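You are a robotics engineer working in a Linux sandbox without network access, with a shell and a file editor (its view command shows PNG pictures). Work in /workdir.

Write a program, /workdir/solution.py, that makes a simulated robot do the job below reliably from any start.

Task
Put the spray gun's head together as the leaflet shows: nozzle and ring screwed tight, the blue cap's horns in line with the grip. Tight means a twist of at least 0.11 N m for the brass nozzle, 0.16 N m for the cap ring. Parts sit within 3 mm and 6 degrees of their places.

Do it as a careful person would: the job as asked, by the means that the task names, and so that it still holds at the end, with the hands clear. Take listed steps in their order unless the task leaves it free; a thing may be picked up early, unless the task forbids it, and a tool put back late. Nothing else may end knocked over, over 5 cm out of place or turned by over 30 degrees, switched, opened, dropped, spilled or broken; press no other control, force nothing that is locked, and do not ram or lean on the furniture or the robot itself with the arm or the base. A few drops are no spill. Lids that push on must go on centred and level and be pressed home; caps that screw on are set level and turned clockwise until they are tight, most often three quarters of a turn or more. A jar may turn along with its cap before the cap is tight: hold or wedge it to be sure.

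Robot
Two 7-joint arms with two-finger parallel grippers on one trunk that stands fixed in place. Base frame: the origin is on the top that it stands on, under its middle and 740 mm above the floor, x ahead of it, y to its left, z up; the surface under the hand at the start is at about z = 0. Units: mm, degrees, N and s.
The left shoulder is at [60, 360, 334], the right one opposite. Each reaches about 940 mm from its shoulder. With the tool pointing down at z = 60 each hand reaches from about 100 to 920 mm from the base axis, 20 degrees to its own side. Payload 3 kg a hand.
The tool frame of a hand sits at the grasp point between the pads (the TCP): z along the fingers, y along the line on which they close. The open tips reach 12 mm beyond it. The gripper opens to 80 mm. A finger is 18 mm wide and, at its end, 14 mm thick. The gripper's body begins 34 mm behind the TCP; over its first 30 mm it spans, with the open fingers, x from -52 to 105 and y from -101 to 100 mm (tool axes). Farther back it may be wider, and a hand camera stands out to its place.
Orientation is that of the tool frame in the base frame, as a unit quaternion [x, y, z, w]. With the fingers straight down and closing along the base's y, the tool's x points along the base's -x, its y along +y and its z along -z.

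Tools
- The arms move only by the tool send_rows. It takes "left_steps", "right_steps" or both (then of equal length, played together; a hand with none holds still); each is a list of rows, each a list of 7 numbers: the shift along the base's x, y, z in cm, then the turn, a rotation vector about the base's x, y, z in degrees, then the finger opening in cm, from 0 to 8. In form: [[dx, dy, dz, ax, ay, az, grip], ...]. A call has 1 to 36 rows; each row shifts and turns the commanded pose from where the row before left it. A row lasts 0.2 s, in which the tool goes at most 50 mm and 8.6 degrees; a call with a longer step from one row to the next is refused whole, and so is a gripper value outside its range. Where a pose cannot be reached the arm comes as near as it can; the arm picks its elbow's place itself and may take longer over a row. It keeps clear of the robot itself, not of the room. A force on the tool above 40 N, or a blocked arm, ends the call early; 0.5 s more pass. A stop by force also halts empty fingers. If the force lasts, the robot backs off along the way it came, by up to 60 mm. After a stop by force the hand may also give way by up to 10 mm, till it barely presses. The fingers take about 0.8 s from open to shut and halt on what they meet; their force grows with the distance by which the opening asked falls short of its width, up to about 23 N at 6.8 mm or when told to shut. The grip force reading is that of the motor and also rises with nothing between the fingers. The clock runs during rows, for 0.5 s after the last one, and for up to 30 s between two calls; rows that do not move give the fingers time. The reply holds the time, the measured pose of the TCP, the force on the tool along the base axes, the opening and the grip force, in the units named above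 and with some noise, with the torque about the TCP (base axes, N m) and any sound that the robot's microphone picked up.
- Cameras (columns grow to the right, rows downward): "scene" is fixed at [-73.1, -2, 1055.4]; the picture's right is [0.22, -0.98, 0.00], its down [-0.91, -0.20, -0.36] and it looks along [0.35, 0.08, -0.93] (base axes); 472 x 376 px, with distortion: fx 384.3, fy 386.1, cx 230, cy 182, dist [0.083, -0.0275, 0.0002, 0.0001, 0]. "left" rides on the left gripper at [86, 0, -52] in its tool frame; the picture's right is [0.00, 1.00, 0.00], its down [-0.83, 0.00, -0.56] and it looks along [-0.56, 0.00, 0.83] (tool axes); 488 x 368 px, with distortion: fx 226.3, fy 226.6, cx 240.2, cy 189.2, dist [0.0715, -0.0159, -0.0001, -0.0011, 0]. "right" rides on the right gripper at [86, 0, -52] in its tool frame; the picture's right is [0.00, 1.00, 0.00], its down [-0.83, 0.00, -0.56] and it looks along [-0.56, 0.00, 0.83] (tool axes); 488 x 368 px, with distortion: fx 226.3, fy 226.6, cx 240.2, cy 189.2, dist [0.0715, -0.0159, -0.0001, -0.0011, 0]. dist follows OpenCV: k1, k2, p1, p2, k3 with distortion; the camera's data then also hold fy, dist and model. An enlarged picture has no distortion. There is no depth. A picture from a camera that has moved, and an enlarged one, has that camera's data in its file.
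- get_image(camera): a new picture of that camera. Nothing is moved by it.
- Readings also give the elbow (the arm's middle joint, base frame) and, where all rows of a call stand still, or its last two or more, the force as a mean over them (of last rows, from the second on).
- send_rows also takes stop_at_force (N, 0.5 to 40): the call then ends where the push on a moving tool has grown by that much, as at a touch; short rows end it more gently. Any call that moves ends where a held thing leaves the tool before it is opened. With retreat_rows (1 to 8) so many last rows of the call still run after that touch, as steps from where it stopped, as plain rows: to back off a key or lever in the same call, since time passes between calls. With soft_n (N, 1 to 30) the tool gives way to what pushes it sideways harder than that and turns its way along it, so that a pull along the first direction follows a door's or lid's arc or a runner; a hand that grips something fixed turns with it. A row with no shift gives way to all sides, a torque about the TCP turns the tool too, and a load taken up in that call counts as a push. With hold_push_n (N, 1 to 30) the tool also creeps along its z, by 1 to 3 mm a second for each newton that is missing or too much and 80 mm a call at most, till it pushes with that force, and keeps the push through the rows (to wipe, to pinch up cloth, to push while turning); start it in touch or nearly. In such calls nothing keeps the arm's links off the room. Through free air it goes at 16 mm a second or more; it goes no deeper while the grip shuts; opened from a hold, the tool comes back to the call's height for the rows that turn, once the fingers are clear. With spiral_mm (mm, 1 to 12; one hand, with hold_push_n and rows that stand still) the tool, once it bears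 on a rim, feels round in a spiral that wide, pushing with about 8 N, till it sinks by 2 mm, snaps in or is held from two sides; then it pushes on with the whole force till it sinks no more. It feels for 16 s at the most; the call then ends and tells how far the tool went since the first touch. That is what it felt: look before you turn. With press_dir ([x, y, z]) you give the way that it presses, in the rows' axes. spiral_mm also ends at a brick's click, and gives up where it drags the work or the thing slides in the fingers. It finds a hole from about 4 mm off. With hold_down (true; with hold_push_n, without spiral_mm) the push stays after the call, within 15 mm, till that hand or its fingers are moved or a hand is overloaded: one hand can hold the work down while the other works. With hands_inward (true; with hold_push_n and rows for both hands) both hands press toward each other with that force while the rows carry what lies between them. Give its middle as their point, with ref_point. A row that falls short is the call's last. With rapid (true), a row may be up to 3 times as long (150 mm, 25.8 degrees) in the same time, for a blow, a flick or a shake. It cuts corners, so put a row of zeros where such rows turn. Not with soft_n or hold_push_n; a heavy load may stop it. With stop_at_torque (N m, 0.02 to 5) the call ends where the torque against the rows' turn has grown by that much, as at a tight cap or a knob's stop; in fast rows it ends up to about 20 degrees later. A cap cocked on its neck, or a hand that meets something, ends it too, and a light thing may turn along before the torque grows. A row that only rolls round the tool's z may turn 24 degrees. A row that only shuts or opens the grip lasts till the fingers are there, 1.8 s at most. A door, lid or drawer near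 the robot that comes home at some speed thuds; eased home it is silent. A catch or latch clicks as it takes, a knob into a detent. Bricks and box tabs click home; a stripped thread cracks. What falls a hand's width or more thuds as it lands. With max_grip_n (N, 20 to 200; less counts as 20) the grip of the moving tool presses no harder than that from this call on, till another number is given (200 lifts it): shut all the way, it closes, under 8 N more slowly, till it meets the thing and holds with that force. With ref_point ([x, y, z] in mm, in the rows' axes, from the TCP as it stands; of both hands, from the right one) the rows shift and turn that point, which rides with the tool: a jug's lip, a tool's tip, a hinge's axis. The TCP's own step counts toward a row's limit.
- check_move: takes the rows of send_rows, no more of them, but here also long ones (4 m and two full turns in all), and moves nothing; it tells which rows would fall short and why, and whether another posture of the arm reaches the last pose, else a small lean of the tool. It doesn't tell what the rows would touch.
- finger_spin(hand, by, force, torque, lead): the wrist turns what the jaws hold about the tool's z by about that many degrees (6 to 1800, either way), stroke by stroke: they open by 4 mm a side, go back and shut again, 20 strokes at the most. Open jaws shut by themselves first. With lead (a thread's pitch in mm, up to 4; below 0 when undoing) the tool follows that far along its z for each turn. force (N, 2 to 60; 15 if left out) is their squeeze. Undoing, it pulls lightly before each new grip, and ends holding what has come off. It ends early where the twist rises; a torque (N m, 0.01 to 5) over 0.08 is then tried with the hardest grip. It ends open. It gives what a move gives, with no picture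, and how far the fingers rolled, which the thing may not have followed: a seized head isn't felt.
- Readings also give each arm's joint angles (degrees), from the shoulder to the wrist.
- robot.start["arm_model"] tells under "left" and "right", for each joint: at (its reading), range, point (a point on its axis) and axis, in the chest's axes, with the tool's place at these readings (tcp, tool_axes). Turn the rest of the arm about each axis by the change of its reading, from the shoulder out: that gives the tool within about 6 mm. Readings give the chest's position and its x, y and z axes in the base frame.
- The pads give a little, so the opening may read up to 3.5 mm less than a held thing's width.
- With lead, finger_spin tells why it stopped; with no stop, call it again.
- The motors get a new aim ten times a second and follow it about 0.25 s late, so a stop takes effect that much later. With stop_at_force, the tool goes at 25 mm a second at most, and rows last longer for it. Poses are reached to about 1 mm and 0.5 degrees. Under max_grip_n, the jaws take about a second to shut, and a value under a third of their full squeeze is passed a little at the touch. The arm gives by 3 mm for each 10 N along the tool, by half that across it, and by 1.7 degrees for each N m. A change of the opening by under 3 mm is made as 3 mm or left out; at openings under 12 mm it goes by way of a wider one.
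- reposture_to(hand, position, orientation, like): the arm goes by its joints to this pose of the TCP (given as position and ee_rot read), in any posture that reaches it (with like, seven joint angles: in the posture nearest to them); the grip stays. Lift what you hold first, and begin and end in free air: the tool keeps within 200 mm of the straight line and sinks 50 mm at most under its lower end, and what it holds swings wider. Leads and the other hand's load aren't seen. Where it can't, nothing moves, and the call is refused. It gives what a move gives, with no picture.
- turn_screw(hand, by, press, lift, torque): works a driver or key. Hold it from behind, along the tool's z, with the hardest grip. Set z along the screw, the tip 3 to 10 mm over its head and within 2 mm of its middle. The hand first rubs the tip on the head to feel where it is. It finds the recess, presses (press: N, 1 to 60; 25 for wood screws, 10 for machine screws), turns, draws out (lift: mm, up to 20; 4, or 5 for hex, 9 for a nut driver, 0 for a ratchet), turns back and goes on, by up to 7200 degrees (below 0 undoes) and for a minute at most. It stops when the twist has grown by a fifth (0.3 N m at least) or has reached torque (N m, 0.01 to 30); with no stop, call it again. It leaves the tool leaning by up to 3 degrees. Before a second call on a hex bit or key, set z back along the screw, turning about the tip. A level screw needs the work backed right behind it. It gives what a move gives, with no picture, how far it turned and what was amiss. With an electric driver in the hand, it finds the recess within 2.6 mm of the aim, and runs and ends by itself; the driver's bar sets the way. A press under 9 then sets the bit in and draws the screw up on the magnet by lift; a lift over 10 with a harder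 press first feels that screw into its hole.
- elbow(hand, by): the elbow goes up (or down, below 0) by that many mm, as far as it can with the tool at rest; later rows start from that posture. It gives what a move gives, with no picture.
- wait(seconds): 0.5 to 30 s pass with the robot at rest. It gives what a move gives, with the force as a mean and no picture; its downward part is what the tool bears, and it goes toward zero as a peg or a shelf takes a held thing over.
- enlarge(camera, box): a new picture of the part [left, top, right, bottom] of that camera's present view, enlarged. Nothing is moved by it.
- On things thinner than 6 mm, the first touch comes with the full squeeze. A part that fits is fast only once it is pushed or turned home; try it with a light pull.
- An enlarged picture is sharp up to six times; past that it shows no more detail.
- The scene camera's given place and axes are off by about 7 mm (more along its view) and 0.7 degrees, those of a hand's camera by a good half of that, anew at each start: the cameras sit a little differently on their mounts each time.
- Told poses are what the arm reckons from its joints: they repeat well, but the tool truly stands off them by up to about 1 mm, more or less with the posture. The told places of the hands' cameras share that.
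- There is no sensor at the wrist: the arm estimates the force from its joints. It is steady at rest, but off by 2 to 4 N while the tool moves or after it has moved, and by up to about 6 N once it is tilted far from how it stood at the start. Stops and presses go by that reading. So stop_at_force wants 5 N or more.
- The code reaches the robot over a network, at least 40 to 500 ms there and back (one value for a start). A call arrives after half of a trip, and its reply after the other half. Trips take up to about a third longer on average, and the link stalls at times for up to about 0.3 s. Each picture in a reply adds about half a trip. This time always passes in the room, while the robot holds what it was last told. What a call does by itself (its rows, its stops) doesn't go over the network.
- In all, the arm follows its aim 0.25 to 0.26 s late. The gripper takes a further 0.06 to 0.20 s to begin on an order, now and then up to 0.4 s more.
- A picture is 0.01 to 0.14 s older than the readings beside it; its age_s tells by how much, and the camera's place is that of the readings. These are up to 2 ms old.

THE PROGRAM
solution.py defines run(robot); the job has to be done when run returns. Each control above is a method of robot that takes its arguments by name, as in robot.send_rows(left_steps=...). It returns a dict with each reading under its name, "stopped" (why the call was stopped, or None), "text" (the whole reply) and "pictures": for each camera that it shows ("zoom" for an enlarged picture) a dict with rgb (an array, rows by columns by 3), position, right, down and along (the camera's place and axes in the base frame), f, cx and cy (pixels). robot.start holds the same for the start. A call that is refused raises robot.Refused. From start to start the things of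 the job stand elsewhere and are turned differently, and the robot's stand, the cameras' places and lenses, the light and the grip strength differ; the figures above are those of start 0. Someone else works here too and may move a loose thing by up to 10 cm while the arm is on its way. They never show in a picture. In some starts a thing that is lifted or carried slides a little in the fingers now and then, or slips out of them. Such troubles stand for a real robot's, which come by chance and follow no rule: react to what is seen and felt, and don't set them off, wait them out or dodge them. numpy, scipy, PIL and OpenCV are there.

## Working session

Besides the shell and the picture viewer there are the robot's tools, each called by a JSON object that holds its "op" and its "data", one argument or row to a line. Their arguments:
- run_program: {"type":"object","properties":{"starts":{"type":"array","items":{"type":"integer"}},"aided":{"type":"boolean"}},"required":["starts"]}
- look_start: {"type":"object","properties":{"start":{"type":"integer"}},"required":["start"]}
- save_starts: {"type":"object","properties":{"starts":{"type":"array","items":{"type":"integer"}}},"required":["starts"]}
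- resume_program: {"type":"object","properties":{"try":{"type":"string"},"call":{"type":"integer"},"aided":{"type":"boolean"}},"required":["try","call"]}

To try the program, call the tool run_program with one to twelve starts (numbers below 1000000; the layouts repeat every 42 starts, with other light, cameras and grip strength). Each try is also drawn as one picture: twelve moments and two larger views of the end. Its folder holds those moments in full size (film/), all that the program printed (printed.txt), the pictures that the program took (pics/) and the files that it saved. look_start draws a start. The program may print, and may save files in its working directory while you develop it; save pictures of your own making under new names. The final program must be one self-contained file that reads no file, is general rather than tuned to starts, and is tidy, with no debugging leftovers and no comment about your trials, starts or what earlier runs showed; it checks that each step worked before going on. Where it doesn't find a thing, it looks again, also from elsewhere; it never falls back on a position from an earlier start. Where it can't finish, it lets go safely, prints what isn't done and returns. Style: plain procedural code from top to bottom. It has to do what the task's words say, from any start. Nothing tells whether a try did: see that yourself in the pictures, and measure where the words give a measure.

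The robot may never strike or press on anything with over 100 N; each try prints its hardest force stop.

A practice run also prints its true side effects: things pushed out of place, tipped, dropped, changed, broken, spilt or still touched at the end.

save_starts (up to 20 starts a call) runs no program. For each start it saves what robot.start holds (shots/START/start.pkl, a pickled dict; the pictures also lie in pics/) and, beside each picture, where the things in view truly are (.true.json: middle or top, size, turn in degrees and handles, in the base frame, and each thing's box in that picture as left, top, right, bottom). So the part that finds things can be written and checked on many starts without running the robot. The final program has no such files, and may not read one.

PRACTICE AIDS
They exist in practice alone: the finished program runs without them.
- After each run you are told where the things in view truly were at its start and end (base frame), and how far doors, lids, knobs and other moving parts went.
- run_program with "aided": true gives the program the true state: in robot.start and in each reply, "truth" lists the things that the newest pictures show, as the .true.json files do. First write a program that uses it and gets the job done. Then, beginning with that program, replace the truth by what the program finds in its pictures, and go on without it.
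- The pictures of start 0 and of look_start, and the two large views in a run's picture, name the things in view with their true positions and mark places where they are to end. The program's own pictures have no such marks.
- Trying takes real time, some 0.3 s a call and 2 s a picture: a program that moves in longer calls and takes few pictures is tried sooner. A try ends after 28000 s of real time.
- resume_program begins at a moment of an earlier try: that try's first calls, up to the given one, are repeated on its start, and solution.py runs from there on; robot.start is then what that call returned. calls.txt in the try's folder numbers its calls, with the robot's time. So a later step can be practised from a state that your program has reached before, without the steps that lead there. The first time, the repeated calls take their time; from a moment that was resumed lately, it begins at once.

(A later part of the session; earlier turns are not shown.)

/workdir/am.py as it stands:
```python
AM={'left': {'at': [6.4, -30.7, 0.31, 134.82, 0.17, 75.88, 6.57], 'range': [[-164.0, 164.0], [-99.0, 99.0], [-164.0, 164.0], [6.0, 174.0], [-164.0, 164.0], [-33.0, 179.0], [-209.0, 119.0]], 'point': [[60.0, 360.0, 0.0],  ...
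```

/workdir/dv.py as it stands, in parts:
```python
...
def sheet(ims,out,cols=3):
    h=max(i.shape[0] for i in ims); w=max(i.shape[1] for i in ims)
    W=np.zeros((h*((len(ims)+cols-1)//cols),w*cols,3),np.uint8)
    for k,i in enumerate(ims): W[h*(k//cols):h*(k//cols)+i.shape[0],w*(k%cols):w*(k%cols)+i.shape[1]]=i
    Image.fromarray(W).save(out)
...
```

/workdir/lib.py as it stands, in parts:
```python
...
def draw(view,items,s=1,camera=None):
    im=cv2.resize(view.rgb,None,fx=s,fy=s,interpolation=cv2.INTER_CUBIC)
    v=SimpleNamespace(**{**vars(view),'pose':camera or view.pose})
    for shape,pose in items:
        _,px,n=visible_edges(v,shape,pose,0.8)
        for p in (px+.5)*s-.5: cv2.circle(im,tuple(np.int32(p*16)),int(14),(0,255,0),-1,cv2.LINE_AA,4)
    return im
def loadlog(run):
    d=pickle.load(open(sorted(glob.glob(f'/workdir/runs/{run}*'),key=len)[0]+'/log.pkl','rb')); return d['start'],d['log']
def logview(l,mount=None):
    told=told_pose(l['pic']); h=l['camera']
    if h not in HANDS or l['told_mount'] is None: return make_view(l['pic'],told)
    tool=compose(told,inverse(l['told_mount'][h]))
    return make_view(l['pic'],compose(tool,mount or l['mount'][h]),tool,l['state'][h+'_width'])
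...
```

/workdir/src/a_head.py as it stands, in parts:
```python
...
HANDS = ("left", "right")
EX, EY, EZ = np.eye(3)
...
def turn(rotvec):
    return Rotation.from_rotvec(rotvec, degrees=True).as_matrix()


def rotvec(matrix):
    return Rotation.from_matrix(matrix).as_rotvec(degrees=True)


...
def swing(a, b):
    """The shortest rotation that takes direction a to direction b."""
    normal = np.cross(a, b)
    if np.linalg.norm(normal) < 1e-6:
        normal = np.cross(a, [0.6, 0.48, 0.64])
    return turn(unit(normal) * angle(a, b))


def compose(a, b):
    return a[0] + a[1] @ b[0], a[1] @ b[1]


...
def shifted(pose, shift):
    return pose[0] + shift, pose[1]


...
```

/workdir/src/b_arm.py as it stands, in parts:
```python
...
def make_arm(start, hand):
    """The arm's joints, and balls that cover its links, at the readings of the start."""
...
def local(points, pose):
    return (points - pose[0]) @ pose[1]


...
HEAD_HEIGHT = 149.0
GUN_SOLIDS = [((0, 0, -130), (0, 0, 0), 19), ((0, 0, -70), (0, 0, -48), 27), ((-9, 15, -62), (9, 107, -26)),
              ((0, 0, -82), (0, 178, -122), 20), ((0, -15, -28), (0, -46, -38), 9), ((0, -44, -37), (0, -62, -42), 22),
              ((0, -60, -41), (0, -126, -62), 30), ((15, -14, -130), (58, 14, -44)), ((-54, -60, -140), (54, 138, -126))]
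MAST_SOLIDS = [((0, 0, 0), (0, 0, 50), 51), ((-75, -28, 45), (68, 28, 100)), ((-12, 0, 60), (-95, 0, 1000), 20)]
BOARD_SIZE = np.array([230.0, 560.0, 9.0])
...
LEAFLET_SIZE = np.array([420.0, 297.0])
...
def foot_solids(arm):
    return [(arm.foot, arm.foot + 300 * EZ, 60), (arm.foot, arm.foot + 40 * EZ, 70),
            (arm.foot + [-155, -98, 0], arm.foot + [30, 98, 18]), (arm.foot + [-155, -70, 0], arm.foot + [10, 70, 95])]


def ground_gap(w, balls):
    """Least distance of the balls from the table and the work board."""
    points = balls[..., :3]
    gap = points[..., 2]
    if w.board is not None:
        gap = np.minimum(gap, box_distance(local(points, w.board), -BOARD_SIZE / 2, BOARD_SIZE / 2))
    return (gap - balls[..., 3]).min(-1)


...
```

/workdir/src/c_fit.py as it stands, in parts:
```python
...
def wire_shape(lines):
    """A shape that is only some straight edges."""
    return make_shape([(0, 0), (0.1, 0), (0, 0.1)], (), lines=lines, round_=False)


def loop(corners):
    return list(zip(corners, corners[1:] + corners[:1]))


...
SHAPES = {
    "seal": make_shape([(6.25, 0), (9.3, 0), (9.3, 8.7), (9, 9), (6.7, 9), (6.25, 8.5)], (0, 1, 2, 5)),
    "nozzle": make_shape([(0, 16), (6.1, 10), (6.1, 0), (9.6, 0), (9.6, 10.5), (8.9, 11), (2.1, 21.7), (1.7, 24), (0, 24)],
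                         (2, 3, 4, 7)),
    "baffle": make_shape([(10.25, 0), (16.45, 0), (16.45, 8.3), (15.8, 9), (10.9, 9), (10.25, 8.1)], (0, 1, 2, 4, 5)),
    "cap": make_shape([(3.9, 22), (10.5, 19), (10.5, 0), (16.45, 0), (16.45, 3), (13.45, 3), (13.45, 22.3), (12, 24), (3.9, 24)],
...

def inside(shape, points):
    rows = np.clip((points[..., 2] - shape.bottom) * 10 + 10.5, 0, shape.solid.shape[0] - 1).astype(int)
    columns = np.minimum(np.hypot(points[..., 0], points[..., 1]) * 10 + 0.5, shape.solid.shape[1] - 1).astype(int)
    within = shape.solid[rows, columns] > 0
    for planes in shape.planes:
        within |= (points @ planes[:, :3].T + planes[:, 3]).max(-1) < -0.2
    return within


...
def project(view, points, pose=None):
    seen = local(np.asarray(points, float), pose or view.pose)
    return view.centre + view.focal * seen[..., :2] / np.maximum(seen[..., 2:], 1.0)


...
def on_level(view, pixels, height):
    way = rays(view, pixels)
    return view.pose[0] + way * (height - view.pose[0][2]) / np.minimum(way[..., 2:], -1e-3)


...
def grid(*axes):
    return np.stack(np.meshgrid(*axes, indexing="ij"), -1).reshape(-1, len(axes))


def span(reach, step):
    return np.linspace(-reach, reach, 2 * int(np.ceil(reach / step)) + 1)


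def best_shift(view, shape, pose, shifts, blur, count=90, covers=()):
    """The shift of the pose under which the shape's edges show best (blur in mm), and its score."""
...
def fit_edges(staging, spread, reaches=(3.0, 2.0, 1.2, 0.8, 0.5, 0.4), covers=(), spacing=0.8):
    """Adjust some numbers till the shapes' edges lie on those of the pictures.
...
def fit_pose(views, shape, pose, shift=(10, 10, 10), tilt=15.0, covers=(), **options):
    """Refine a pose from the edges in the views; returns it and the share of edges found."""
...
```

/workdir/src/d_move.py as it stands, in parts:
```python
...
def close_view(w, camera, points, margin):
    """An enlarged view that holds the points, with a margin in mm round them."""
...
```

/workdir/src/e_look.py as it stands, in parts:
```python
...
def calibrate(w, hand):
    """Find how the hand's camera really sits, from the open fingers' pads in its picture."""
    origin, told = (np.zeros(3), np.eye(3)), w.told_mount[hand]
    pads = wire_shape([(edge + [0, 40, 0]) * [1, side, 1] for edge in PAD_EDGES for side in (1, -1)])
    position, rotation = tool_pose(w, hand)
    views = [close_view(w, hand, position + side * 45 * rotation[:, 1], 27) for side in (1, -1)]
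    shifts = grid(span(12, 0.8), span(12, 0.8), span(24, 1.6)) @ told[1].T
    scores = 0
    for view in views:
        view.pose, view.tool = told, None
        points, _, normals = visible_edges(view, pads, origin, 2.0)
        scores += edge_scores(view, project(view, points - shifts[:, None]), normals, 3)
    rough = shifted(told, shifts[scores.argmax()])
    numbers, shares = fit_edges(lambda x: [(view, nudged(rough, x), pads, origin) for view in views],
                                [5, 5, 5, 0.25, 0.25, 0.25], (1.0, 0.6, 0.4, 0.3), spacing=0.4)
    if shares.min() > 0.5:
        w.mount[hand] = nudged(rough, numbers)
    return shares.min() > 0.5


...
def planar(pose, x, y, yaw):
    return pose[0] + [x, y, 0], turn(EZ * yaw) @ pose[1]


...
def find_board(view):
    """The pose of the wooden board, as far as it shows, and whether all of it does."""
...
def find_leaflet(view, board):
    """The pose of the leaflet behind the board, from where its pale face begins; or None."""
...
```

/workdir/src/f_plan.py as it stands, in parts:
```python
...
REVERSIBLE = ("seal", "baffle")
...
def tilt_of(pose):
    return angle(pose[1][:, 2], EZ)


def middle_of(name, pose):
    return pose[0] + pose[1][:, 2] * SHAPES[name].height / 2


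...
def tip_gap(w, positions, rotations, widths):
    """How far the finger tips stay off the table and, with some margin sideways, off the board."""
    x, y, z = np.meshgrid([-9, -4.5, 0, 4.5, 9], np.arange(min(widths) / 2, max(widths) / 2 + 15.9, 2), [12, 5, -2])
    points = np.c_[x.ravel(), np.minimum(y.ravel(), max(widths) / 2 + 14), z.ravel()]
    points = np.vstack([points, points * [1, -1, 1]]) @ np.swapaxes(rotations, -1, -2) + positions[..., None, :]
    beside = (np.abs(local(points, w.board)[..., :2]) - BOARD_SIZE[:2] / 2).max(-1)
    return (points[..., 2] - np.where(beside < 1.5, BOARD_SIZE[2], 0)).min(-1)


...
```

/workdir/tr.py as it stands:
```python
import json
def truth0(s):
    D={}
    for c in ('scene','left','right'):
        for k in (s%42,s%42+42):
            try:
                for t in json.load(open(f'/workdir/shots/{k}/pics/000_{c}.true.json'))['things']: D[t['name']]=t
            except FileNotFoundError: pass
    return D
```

View /workdir/pics/s1.png

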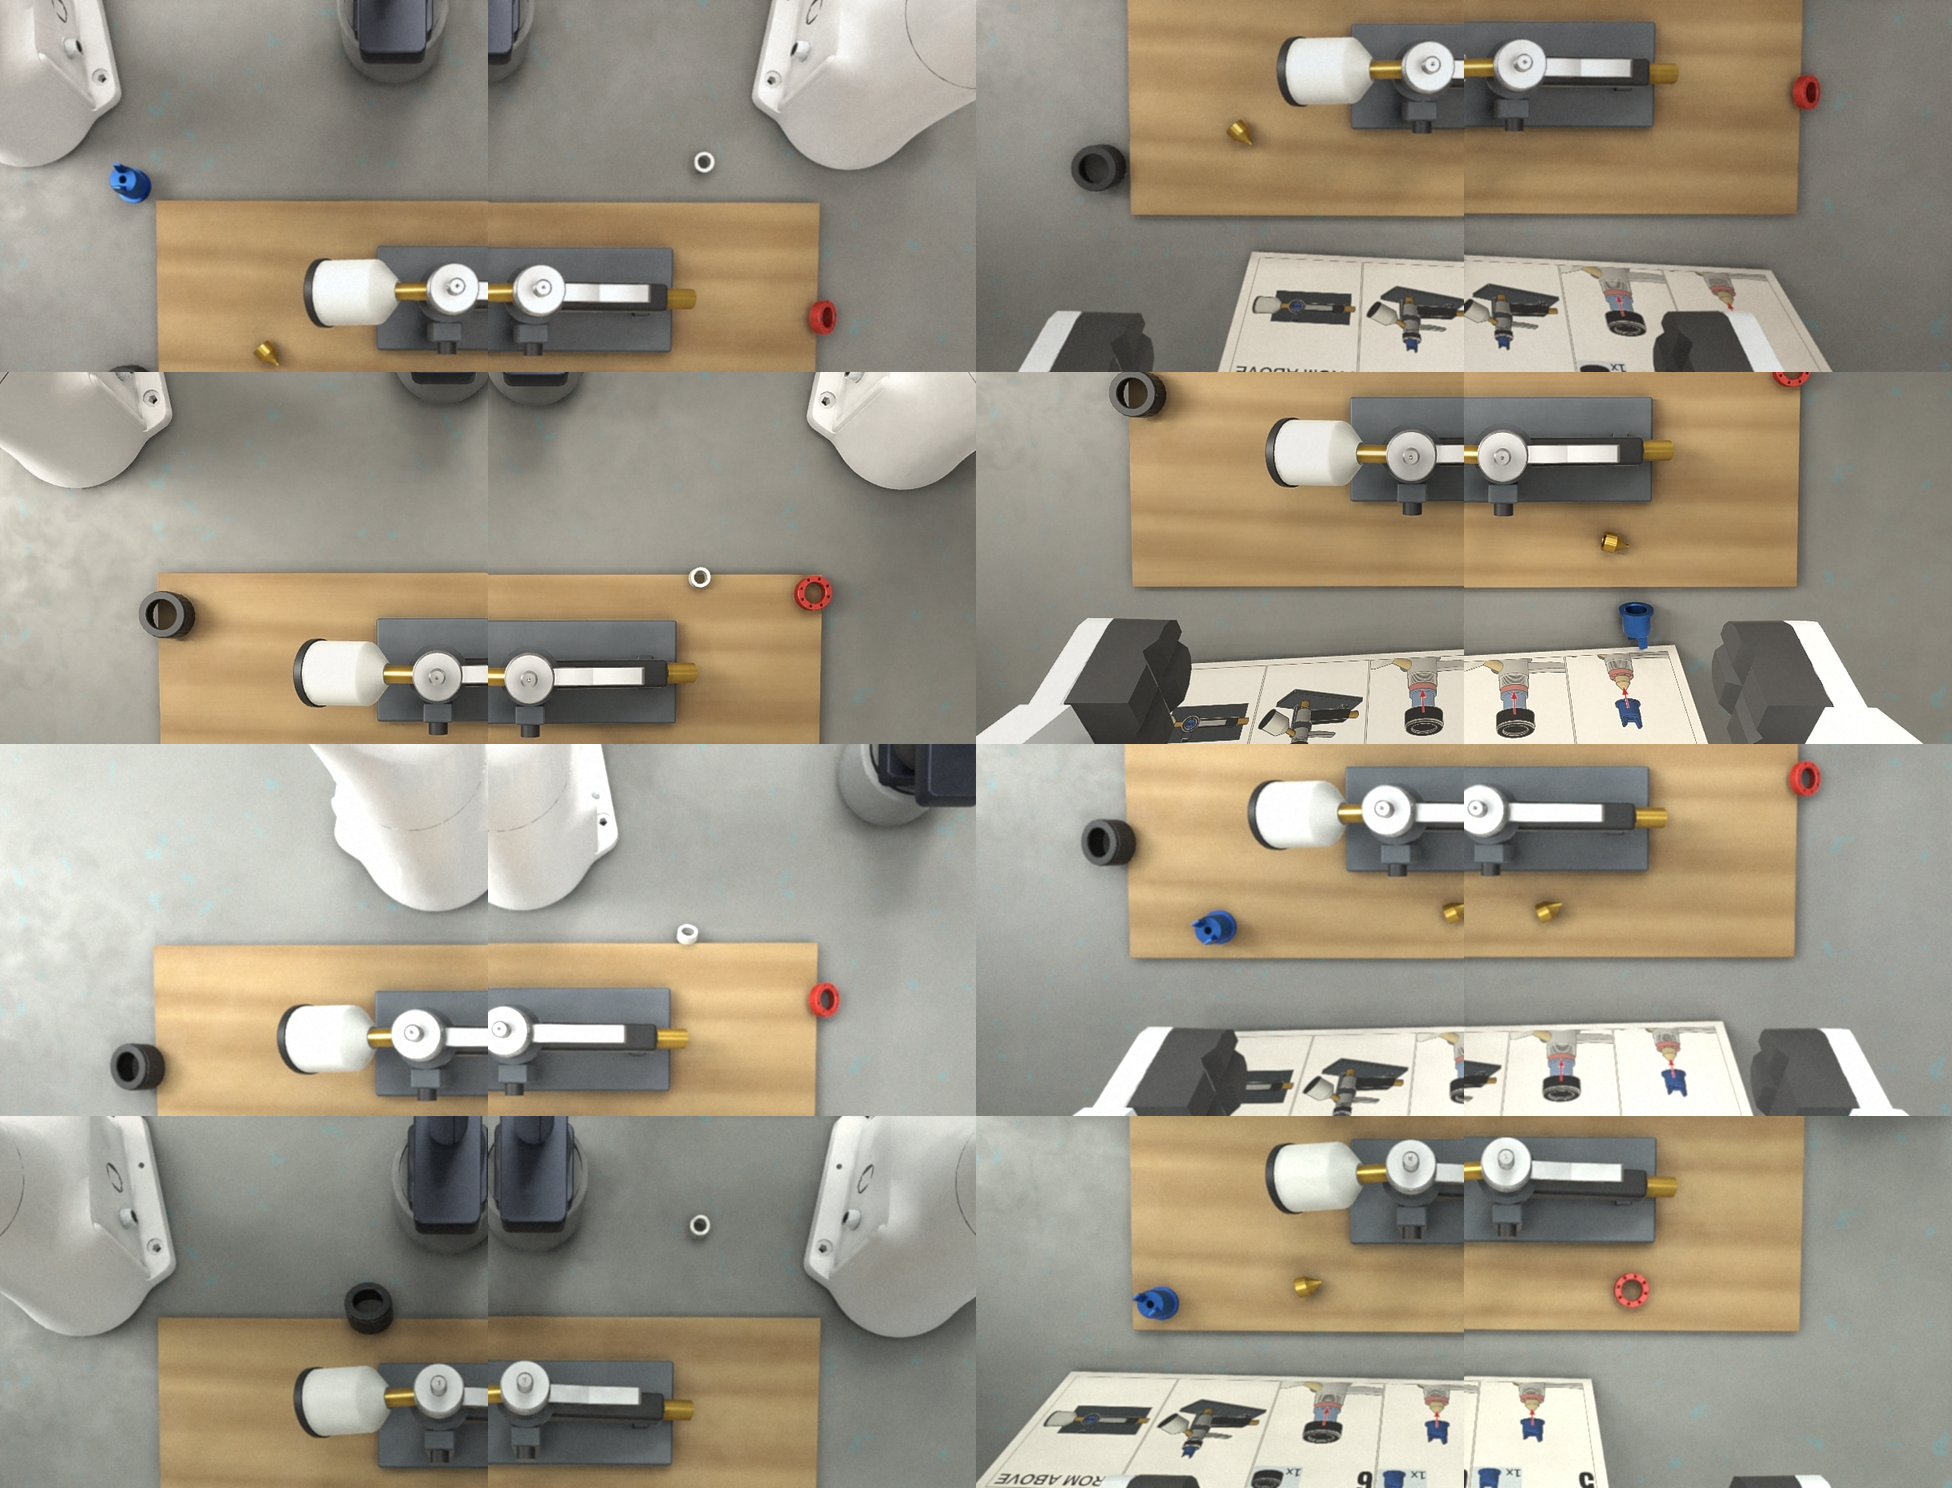

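```bash
cd /workdir && cat >> src/e_look.py <<'E'


def find_gun(w, hand, view):
    """The pose of the gun's head over its stand's plate, or None."""
    plate = wire_shape(loop([(50, -60, -130), (50, 140, -130), (-50, 140, -130), (-50, -60, -130)]))
    middle, shifts = w.board[0] * [1, 1, 0] + EZ * HEAD_HEIGHT, grid(span(70, 5), span(180, 5), [0]) @ w.board[1].T
    rough = max((best_shift(view, plate, (middle - 40 * turn(EZ * yaw) @ EY, turn(EZ * yaw)), shifts, 4.0, 60)
                 for yaw in range(0, 180, 4)), key=lambda found: found[1])[0]
    view = close_view(w, hand, rough[0] + rough[1] @ [0, 40, -70], 130)
    numbers, shares = fit_edges(lambda x: [(view, view.pose, plate, planar(rough, *x))], [8, 8, 3], (8, 5, 3, 2), spacing=3)
    ends = [compose(planar(rough, *numbers), end) for end in ((np.zeros(3), np.eye(3)), (80 * EY, turn(EZ * 180)))]
    gun = max((best_shift(view, SHAPES["head"], end, grid(span(6, 1), span(6, 1), [0]), 1.0) for end in ends),
              key=lambda found: found[1])[0]
    gun, share = fit_pose([close_view(w, hand, gun[0], 30)], SHAPES["head"], gun, (2, 2, 0.3), 0.01)
    print('gun', shares, share)
    return gun if min(shares[0], share) > 0.4 else None


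def solid_corners(solid):
    if len(solid) == 2:
        return grid(*zip(*solid)).astype(float)
    a, b, radius = np.array(solid[0], float), np.array(solid[1], float), solid[2]
    rim = turn(np.outer(np.arange(0, 360, 30), EZ)) @ EX * radius * 1.04 @ swing(EZ, b - a).T
    return np.vstack([a + rim, b + rim])


def silhouette(view, points):
    """Which pixels the convex hull of the points covers."""
    mask = np.zeros(view.rgb.shape[:2], np.uint8)
    if local(points, view.pose)[:, 2].max() > 5:
        cv2.fillConvexPoly(mask, cv2.convexHull(np.int32(np.round(np.clip(project(view, points), -3e4, 3e4)))), 1)
    return mask > 0


def open_ground(w, view):
    """Which pixels show the board or the table, rather than the gun, the leaflet or the robot."""
    base = np.zeros(3), np.eye(3)
    things = [(base, MAST_SOLIDS), (w.gun, GUN_SOLIDS + [((0, 0, 0), (0, 0, w.stack_top), w.stack_radius + 3)])]
    things += [(base, foot_solids(arm)) for arm in w.arms.values()]
    if w.leaflet is not None:
        half = LEAFLET_SIZE[0] / 2 + 3
        things.append((w.leaflet, [((0, -half, -2), (1, half, LEAFLET_SIZE[1]))]))
    if view.tool is not None:
        things.append((view.tool, [((-x, side * (view.width / 2 + inner), near), (x, side * (view.width / 2 + outer), far))
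                                   for side in (1, -1) for x, inner, outer, near, far in FINGER_BOXES]))
    return view.rgb.any(2) & ~np.any([silhouette(view, pose[0] + solid_corners(solid) @ pose[1].T)
                                      for pose, solids in things for solid in solids], 0)


def likeness(view, name, scale):
    """Per pixel, from 0 to 1: how much it looks like the part, at scale pixels to the mm."""
    rgb = cv2.GaussianBlur(view.rgb.astype(np.float32), (0, 0), 0.8) + 10
    red, green, blue = np.moveaxis(np.log(rgb), 2, 0)
    window = np.ones((2 * int(scale * (SHAPES[name].radius + 9)) + 1,) * 2, np.uint8)
    if name == "seal":
        value = cv2.morphologyEx(np.minimum(red, blue), cv2.MORPH_TOPHAT, window) / 0.3 - 0.25
    elif name == "nozzle":
        value = cv2.morphologyEx(np.minimum(red, green) - blue, cv2.MORPH_TOPHAT, window) / 0.35 - 0.3
    elif name == "ring":
        value = cv2.morphologyEx(np.maximum(red, blue), cv2.MORPH_BLACKHAT, window) / 0.35 - 0.5 - 2 * np.abs(red - blue)
    else:
        value = (red - green - 0.45 if name == "baffle" else blue - red - 0.3) / 0.25
    return np.clip(value, 0, 1)


def sightings(w, view, name):
    """Places in the view that look like the part: (strength, point), the likeliest first."""
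    nearest = on_level(view, view.size / 2, 15.0)
    scale = view.focal / local(nearest, view.pose)[2]
    strength = cv2.GaussianBlur(likeness(view, name, scale) * open_ground(w, view), (0, 0), 0.75 * scale * SHAPES[name].radius)
    found = []
    for _ in range(3):
        _, peak, _, pixel = cv2.minMaxLoc(strength)
        point = on_level(view, pixel, 15.0)
        if peak > 0.1 and beside_board(w, point) < 330:
            found.append((peak, point))
        cv2.circle(strength, pixel, int(scale * 2 * SHAPES[name].radius), 0, -1)
    return found


def settled(w, name, pose, eye):
    """The pose moved along the line of sight till the part rests on the board or the table."""
    hull = pose[0] + SHAPES[name].hull @ pose[1].T
    lowest = hull[:, 2].min()
    level = BOARD_SIZE[2] * (beside_board(w, hull[hull[:, 2] < lowest + 4].mean(0)) < 3)
    way = middle_of(name, pose) - eye
    return shifted(pose, way * (level - lowest) / way[2])


def lying_ways(name):
    """Rotations in which the part may lie."""
    axes = [(0, 0)] + [(tilt, heading) for tilt in (20, 42) for heading in range(0, 360, 45)] \
        + [(90, heading) for heading in range(0, 180 if name in REVERSIBLE else 360, 15)] + [(180, 0)] * (name == "ring")
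    return [turn(EZ * heading) @ turn(EY * tilt) @ turn(EZ * roll)
            for tilt, heading in axes for roll in ((0,) if SHAPES[name].round else range(0, 180, 30))]


def recognise(w, view, name, point, rotations):
    """The pose of the part near the point, from these rough rotations; None if it is not there."""
    shape, eye = SHAPES[name], view.pose[0]
    scale = view.focal / np.linalg.norm(point - eye)
    alike = likeness(view, name, scale)
    shifts = grid(span(10, 1.25), span(10, 1.25), [0])
    guesses = [best_shift(view, shape, settled(w, name, (point - r[:, 2] * shape.height / 2, r), eye), shifts, 1.0, 120)
               for r in rotations]
    results = []
    for pose, _ in sorted(guesses, key=lambda guess: -guess[1])[:5]:
        for reaches in ((2.5, 1.8, 1.2), (1.2, 0.8, 0.5, 0.4)):
            pose, share = fit_pose([view], shape, settled(w, name, pose, eye), (5, 5, 1.5), 15, reaches=reaches)
        outline = silhouette(view, pose[0] + shape.hull @ pose[1].T)
        near = cv2.dilate(np.uint8(outline), np.ones((int(8 * scale) + 1,) * 2, np.uint8)) > 0
        fill, held = alike[outline].sum() / max(outline.sum(), 1), alike[outline].sum() / max(alike[near].sum(), 1)
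        results.append((share + held - 0.1 * (tilt_of(pose) > 135), share, fill, held, pose))
    _, share, fill, held, pose = max(results, key=lambda result: result[0])
    w.last = [(np.round(r[:4], 2).tolist(), round(tilt_of(r[4]))) for r in results], share, fill, held
    if name in REVERSIBLE and tilt_of(pose) > 90:
        pose = compose(pose, (EZ * shape.height, turn(EX * 180)))
    return pose if share > 0.3 and fill > 0.15 else None
E
python3 - <<'E'
import re
p='/workdir/src/c_fit.py'; s=open(p).read()
s=s.replace("""                   for side in (1, -1)
                   for x, inner, outer, near, far in ((9.8, -0.7, 15, -5, 13), (12, 7, 30, -40, -4))], 0)""","""                   for side in (1, -1) for x, inner, outer, near, far in FINGER_BOXES], 0)""")
s=s.replace("""

def inside(shape, points):""","""# Boxes that cover a finger: half its width, from and to which y beyond the pad's face, from and to which z.
FINGER_BOXES = ((9.8, -0.7, 15, -5, 13), (12, 7, 30, -40, -4))


def inside(shape, points):""")
open(p,'w').write(s)
p='/workdir/src/b_arm.py'; s=open(p).read()
s=s.replace('''def ground_gap(w, balls):''','''def beside_board(w, points):
    """How far the points lie outside the board's outline; below zero within it."""
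    return (np.abs(local(points, w.board)[..., :2]) - BOARD_SIZE[:2] / 2).max(-1)


def ground_gap(w, balls):''')
s=s.replace("((-54, -60, -140), (54, 138, -126))","((-53, -63, -140), (53, 143, -127))")
open(p,'w').write(s)
p='/workdir/src/f_plan.py'; s=open(p).read()
s=s.replace("""    beside = (np.abs(local(points, w.board)[..., :2]) - BOARD_SIZE[:2] / 2).max(-1)
    return (points[..., 2] - np.where(beside < 1.5, BOARD_SIZE[2], 0)).min(-1)""","""    return (points[..., 2] - np.where(beside_board(w, points) < 1.5, BOARD_SIZE[2], 0)).min(-1)""")
open(p,'w').write(s)
E
cat > v5.py <<'E'
from lib import *
from tr import truth0
from am import AM
import sys
NAMES={'nozzle seal':'seal','brass nozzle':'nozzle','air baffle':'baffle','air cap':'cap','cap ring':'ring'}
def one(s):
    global close_view
    out=[];ims=[]
    st,log=loadlog(f'020_start{s}'); T=truth0(s)
    for l in log: T.update({t['name']:t for t in l['truth'] or []})
    tag=lambda t:[logview(l) for l in log if l['tag']==t]
    w=SimpleNamespace(arms={h:make_arm(st,h) for h in HANDS},stack_top=27.,stack_radius=6.)
    v=tag('wide')[-1]; w.board,_=find_board(v); w.leaflet=find_leaflet(v,w.board)
    q=[tag('gun')[0],tag('head')[0]]; close_view=lambda *a:q.pop(0)
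    t=time.time(); w.gun=find_gun(w,'right',v)
    out.append(f"{s} gun {w.gun[0]-np.array(T['spray gun']['centre'])*[1,1,0]-[-.15,-17.6,148.8]} {rotvec(w.gun[1])} {time.time()-t:.1f}s")
    tiles=tag('tile')
    for N,n in NAMES.items():
        t=time.time(); c=sorted([x for v in tiles for x in sightings(w,v,n)],key=lambda x:-x[0]); C=np.array(T[N]['centre'])
        good=[x for x in c if np.linalg.norm((x[1]-C)[:2])<20]; bad=[x for x in c if np.linalg.norm((x[1]-C)[:2])>=20]
        t1=time.time(); z=tag(N)[0]; p=recognise(w,z,n,good[0][1] if good else C,lying_ways(n))
        out.append(f"   {n:6} sight {good and round(good[0][0],2)} off {good and np.linalg.norm((good[0][1]-C)[:2]).round(1)} false {bad and (round(bad[0][0],2),bad[0][1][:2].round())} | err {p and (middle_of(n,p)-C).round(1)} tilt {p and tilt_of(p).round()}/{T[N]['tilt']} {np.round(w.last[1:],2)} {t1-t:.1f} {time.time()-t1:.1f}s")
        im=draw(z,[(SHAPES[n],p)] if p else [],2); c=np.int32(project(z,C)*2); ims.append(im[max(c[1]-95,0):c[1]+95,max(c[0]-95,0):c[0]+95] if n in('seal','nozzle') else cv2.resize(im[max(c[1]-170,0):c[1]+170,max(c[0]-170,0):c[0]+170],(190,190),interpolation=cv2.INTER_AREA))
    return out,ims
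if __name__=='__main__':
    from multiprocessing import Pool
    cv2.setNumThreads(1)
    R=Pool(4).map(one,(1,2,4,7,18,19,21,24,30,33,35,41))
    print('\n'.join(sum((r[0] for r in R),[]))); sheet(sum((r[1] for r in R),[]),'pics/s1.png',10)
E
nproc; OMP_NUM_THREADS=1 OPENBLAS_NUM_THREADS=1 python3 v5.py
```

```text
2multiprocessing.pool.RemoteTraceback: 
"""
Traceback (most recent call last):
  File "/workdir/v5.py", line 15, in one
    t=time.time(); w.gun=find_gun(w,'right',v)
                         ~~~~~~~~^^^^^^^^^^^^^
  File "/workdir/src/e_look.py", line 100, in find_gun
    view = close_view(w, hand, rough[0] + rough[1] @ [0, 40, -70], 130)
  File "/workdir/src/d_move.py", line 169, in close_view
    lens, seen = w.lens[camera], local(np.atleast_2d(points), camera_pose(w, camera))
                 ^^^^^^
AttributeError: 'types.SimpleNamespace' object has no attribute 'lens'
"""

The above exception was the direct cause of the following exception:

Traceback (most recent call last):
  File "/workdir/v5.py", line 28, in <module>
    R=Pool(4).map(one,(1,2,4,7,18,19,21,24,30,33,35,41))
AttributeError: 'types.SimpleNamespace' object has no attribute 'lens'
```

```bash
cd /workdir && sed -i 's/^    global close_view$/    import lib/; s/close_view=lambda \*a:q.pop(0)/lib.close_view=lambda *a:q.pop(0)/; s/Pool(4)/Pool(2)/' v5.py && export OMP_NUM_THREADS=1 OPENBLAS_NUM_THREADS=1 && python3 v5.py
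```

```text
gun [0.48] 0.8607687513171326
gun [0.54] 0.7793357296304063
gun [0.62] 0.7281696038129989
gun [0.66] 0.8731833037866029
gun [0.6] 0.813264056376622
gun [0.61] 0.8500303862832859
1 gun [-0.95 -0.29  0.03] [-0.   -0.    0.05] 0.5s
   seal   sight [] off [] false (0.96, array([ 378., -218.])) | err [-1.  -0.4  0.4] tilt 2.0/0 [0.88 0.55 0.97] 0.0 0.2s
   nozzle sight 0.6 off 4.2 false (0.82, array([ 378., -204.])) | err [-6.   0.1  3.8] tilt 12.0/85 [0.45 0.88 0.83] 0.0 0.3s
   baffle sight 0.41 off 1.5 false [] | err [-1.3  0.3 -2.2] tilt 1.0/0 [0.8  0.71 1.  ] 0.0 0.3s
   cap    sight 0.62 off 0.8 false (0.13, array([ 377., -239.])) | err [-1.4  0.5 -0.6] tilt 0.0/0 [0.78 0.83 1.  ] 0.1 2.6s
   ring   sight 0.69 off 1.7 false (0.24, array([ 462., -168.])) | err [-1.2  0.1 -1.9] tilt 16.0/17 [0.84 0.99 0.96] 0.1 0.4s
2 gun [-0.54 -0.23  0.08] [ 0.    0.   -0.03] 0.5s
   seal   sight [] off [] false (0.93, array([328.,  10.])) | err [0.1 0.1 0.2] tilt 3.0/0 [0.85 0.55 0.94] 0.0 0.2s
   nozzle sight 0.54 off 3.6 false (0.35, array([ 152., -247.])) | err [-1.   0.4 -0.2] tilt 90.0/90 [0.6  0.84 1.  ] 0.0 0.3s
   baffle sight 0.52 off 2.9 false [] | err [-0.7  1.2 -2.1] tilt 31.0/32 [0.77 0.94 1.  ] 0.0 0.2s
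   cap    sight 0.64 off 3.7 false (0.1, array([ 129., -275.])) | err [-1.1  0.6 -1. ] tilt 0.0/0 [0.69 0.92 1.  ] 0.0 2.7s
   ring   sight 0.71 off 6.3 false (0.29, array([ 111., -284.])) | err [-0.8  0.8 -0.5] tilt 1.0/0 [0.77 0.99 0.89] 0.1 0.4s
4 gun [-2.07  0.42 -0.08] [0.   0.   0.14] 0.5s
   seal   sight [] off [] false (0.88, array([375., 203.])) | err [-2.7  0.4  0.7] tilt 3.0/0 [0.89 0.63 0.94] 0.0 0.2s
   nozzle sight 0.67 off 6.5 false (0.5, array([371.,  50.])) | err [-2.1  1.4  0.2] tilt 91.0/90 [0.62 0.9  0.99] 0.0 0.2s
   baffle sight 0.43 off 1.4 false [] | err [-2.7  0.4 -2. ] tilt 34.0/35 [0.84 0.79 1.  ] 0.1 0.3s
   cap    sight 0.62 off 3.1 false [] | err [-2.2  1.4 -1.1] tilt 0.0/0 [0.77 0.87 1.  ] 0.0 2.5s
   ring   sight 0.62 off 1.8 false (0.37, array([453., 145.])) | err [-2.9  1.5 -0.5] tilt 1.0/0 [0.67 0.96 0.98] 0.1 0.3s
7 gun [-0.69 -0.25  0.  ] [-0.   -0.    0.14] 0.6s
   seal   sight [] off [] false (0.93, array([379.,  77.])) | err [-1.  -1.1  0.4] tilt 3.0/0 [0.92 0.73 0.94] 0.0 0.2s
   nozzle sight 0.54 off 4.0 false (0.41, array([229., 215.])) | err [0.  4.2 4.6] tilt 14.0/90 [0.45 0.77 0.84] 0.1 0.3s
   baffle sight 0.4 off 5.0 false [] | err [-0.9  0.4 -2. ] tilt 1.0/0 [0.77 0.67 1.  ] 0.1 0.3s
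   cap    sight 0.59 off 10.6 false (0.17, array([ 304., -340.])) | err [-0.8  2.3  1.5] tilt 89.0/96 [0.59 0.8  1.  ] 0.0 2.6s
   ring   sight 0.66 off 1.8 false (0.33, array([ 302., -291.])) | err [-1.4  0.  -1. ] tilt 15.0/17 [0.84 0.98 0.96] 0.1 0.4s
18 gun [ 0.31 -1.3   0.04] [-0.   -0.   -0.03] 0.5s
   seal   sight [] off [] false (0.95, array([ 236., -256.])) | err [ 1.  -2.3  1.4] tilt 2.0/0 [0.88 0.68 0.95] 0.1 0.2s
   nozzle sight 0.55 off 4.8 false (0.28, array([ 226., -262.])) | err [-0.2 -1.5 -0.3] tilt 89.0/90 [0.66 0.85 1.  ] 0.0 0.2s
   baffle sight 0.42 off 3.2 false [] | err [ 0.6 -0.9 -3.3] tilt 1.0/0 [0.84 0.72 1.  ] 0.1 0.3s
   cap    sight 0.59 off 7.2 false [] | err [ 0.5 -3.3  1.2] tilt 87.0/96 [0.37 0.81 0.96] 0.1 2.6s
   ring   sight 0.68 off 13.4 false (0.36, array([467., 122.])) | err [-0.1  0.   1. ] tilt 1.0/0 [0.81 0.82 0.96] 0.1 0.3s
19 gun [ 0.6  -0.49 -0.2 ] [-0.   -0.   -0.01] 0.6s
   seal   sight [] off [] false (0.98, array([414.,  27.])) | err [ 0.8 -0.3  1.3] tilt 16.0/0 [0.96 0.63 0.84] 0.0 0.2s
   nozzle sight 0.62 off 4.4 false (0.41, array([430.,  30.])) | err [3.6 1.2 6.1] tilt 54.0/90 [0.34 0.76 0.94] 0.0 0.3s
   baffle sight 0.37 off 0.5 false [] | err [ 0.8 -0.5 -1.3] tilt 3.0/0 [0.76 0.65 0.99] 0.1 0.3s
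   cap    sight 0.56 off 0.7 false [] | err [ 0.5 -0.6 -0.3] tilt 0.0/0 [0.78 0.86 1.  ] 0.1 2.6s
   ring   sight 0.68 off 2.4 false (0.27, array([ 112., -288.])) | err [ 0.8  0.3 -0.8] tilt 12.0/13 [0.85 0.94 0.95] 0.1 0.3s
21 gun [ 0.36 -0.93 -0.01] [-0.    0.    0.01] 0.6s
   seal   sight [] off [] false (0.9, array([380., 223.])) | err [ 1.8 -0.8 -0.5] tilt 44.0/45 [0.9  0.86 0.96] 0.0 0.2s
   nozzle sight 0.64 off 0.8 false (0.36, array([381., -22.])) | err [ 0.4 -0.4 -0.6] tilt 91.0/90 [0.7  0.85 1.  ] 0.0 0.2s
   baffle sight 0.42 off 2.7 false [] | err [ 0.9 -0.4 -3. ] tilt 1.0/0 [0.82 0.71 1.  ] 0.0 0.5s
   cap    sight 0.66 off 3.1 false (0.13, array([ 184., -126.])) | err [-0.  -0.1 -0.5] tilt 0.0/0 [0.8  0.92 1.  ] 0.1 2.7s
   ring   sight 0.67 off 2.4 false (0.38, array([203., -64.])) | err [-0.2 -0.5  0.6] tilt 1.0/0 [0.75 0.89 0.99] 0.1 0.4s
24 gun [-0.98 -0.28  0.12] [-0.    0.    0.05] 0.6s
   seal   sight 0.51 off 3.4 false (0.74, array([187., -67.])) | err [-1.4 -0.1 -0.1] tilt 33.0/35 [0.86 0.77 0.92] 0.0 0.2s
   nozzle sight 0.63 off 5.2 false (0.36, array([ 383., -530.])) | err [-0.3 -3.1  5.2] tilt 30.0/90 [0.43 0.78 0.87] 0.1 0.3s
   baffle sight 0.46 off 3.5 false [] | err [-2.   0.6 -2.7] tilt 26.0/26 [0.83 0.83 1.  ] 0.1 0.2s
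   cap    sight 0.62 off 2.4 false [] | err [-1.5  0.5 -1. ] tilt 0.0/0 [0.75 0.87 1.  ] 0.0 2.5s
   ring   sight 0.69 off 1.0 false (0.18, array([ 116., -303.])) | err [-1.3 -0.6 -2.1] tilt 15.0/16 [0.82 0.97 0.96] 0.1 0.3s
30 gun [ 1.1  -0.69 -0.03] [-0.   -0.   -0.08] 0.5s
   seal   sight [] off [] false (0.99, array([ 237., -238.])) | err [ 1.6 -1.3 -0. ] tilt 2.0/180 [0.87 0.58 0.92] 0.0 0.2s
   nozzle sight 0.57 off 9.7 false (0.96, array([ 237., -242.])) | err [ 0.8 -0.8 -0.4] tilt 90.0/90 [0.78 0.81 0.96] 0.0 0.2s
   baffle sight 0.44 off 1.9 false [] | err [ 1.6 -0.2 -2. ] tilt 1.0/0 [0.84 0.74 0.99] 0.0 0.3s
   cap    sight 0.6 off 1.1 false (0.12, array([ 236., -257.])) | err [ 1.4  0.  -0.1] tilt 0.0/0 [0.75 0.81 1.  ] 0.1 2.4s
   ring   sight 0.67 off 2.0 false (0.24, array([ 552., -431.])) | err [ 1.6 -1.2 -0.8] tilt 21.0/22 [0.83 0.99 0.98] 0.1 0.3s
33 gun [-0.18 -0.29 -0.15] [0.   0.   0.16] 0.6s
   seal   sight [] off [] false (0.95, array([238., -54.])) | err [-0.   0.1  1.1] tilt 89.0/90 [0.68 0.77 0.94] 0.0 0.2s
   nozzle sight 0.53 off 2.2 false (0.91, array([238., -57.])) | err [ 4.4 -0.3  6. ] tilt 26.0/90 [0.48 0.71 0.86] 0.0 0.3s
   baffle sight 0.42 off 1.5 false [] | err [-1.1  0.3 -0.8] tilt 1.0/0 [0.83 0.71 1.  ] 0.1 0.3s
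   cap    sight 0.63 off 5.2 false (0.11, array([279., -41.])) | err [-0.1  0.6 -1. ] tilt 0.0/0 [0.8  0.82 1.  ] 0.0 2.7s
   ring   sight 0.54 off 2.8 false (0.21, array([ 111., -284.])) | err [ 0.5  1.1 -0.3] tilt 0.0/0 [0.85 0.75 0.96] 0.1 0.4s
35 gun [-0.16  0.53 -0.  ] [ 0.   -0.    0.08] 0.6s
   seal   sight [] off [] false (1.0, array([ 379., -271.])) | err [-0.4  0.3  0.5] tilt 3.0/0 [0.93 0.58 0.97] 0.0 0.2s
   nozzle sight 0.68 off 8.7 false (0.26, array([ 379., -265.])) | err [-0.2  2.3 -0.3] tilt 90.0/90 [0.78 0.9  1.  ] 0.0 0.2s
   baffle sight 0.44 off 3.4 false [] | err [-0.5  1.1 -2.1] tilt 23.0/23 [0.85 0.78 1.  ] 0.0 0.4s
   cap    sight 0.65 off 4.2 false (0.15, array([ 197., -305.])) | err [ 0.6  0.9 -3.1] tilt 24.0/24 [0.73 0.88 1.  ] 0.0 2.5s
   ring   sight 0.66 off 2.3 false (0.22, array([ 110., -285.])) | err [ 0.3  1.6 -1.6] tilt 1.0/0 [0.86 0.93 0.97] 0.1 0.4s
41 gun [-0.08 -0.49 -0.06] [-0.   0.   0.4] 0.6s
   seal   sight [] off [] false (0.88, array([278., 113.])) | err [ 0.4 -0.8 -0.6] tilt 2.0/0 [0.83 0.57 0.98] 0.0 0.2s
   nozzle sight 0.57 off 4.3 false (0.37, array([276., 113.])) | err [-0.1  0.4 -0.1] tilt 91.0/90 [0.6  0.84 1.  ] 0.0 0.3s
   baffle sight 0.29 off 0.7 false [] | err [-0.6  0.3 -2.8] tilt 1.0/0 [0.65 0.62 1.  ] 0.1 0.2s
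   cap    sight 0.62 off 0.6 false [] | err [-0.3  0.7 -1.1] tilt 0.0/0 [0.75 0.86 1.  ] 0.1 2.7s
   ring   sight 0.68 off 1.5 false (0.41, array([119., 290.])) | err [-0.6  0.  -2. ] tilt 20.0/21 [0.8  0.99 0.95] 0.1 0.4s
```

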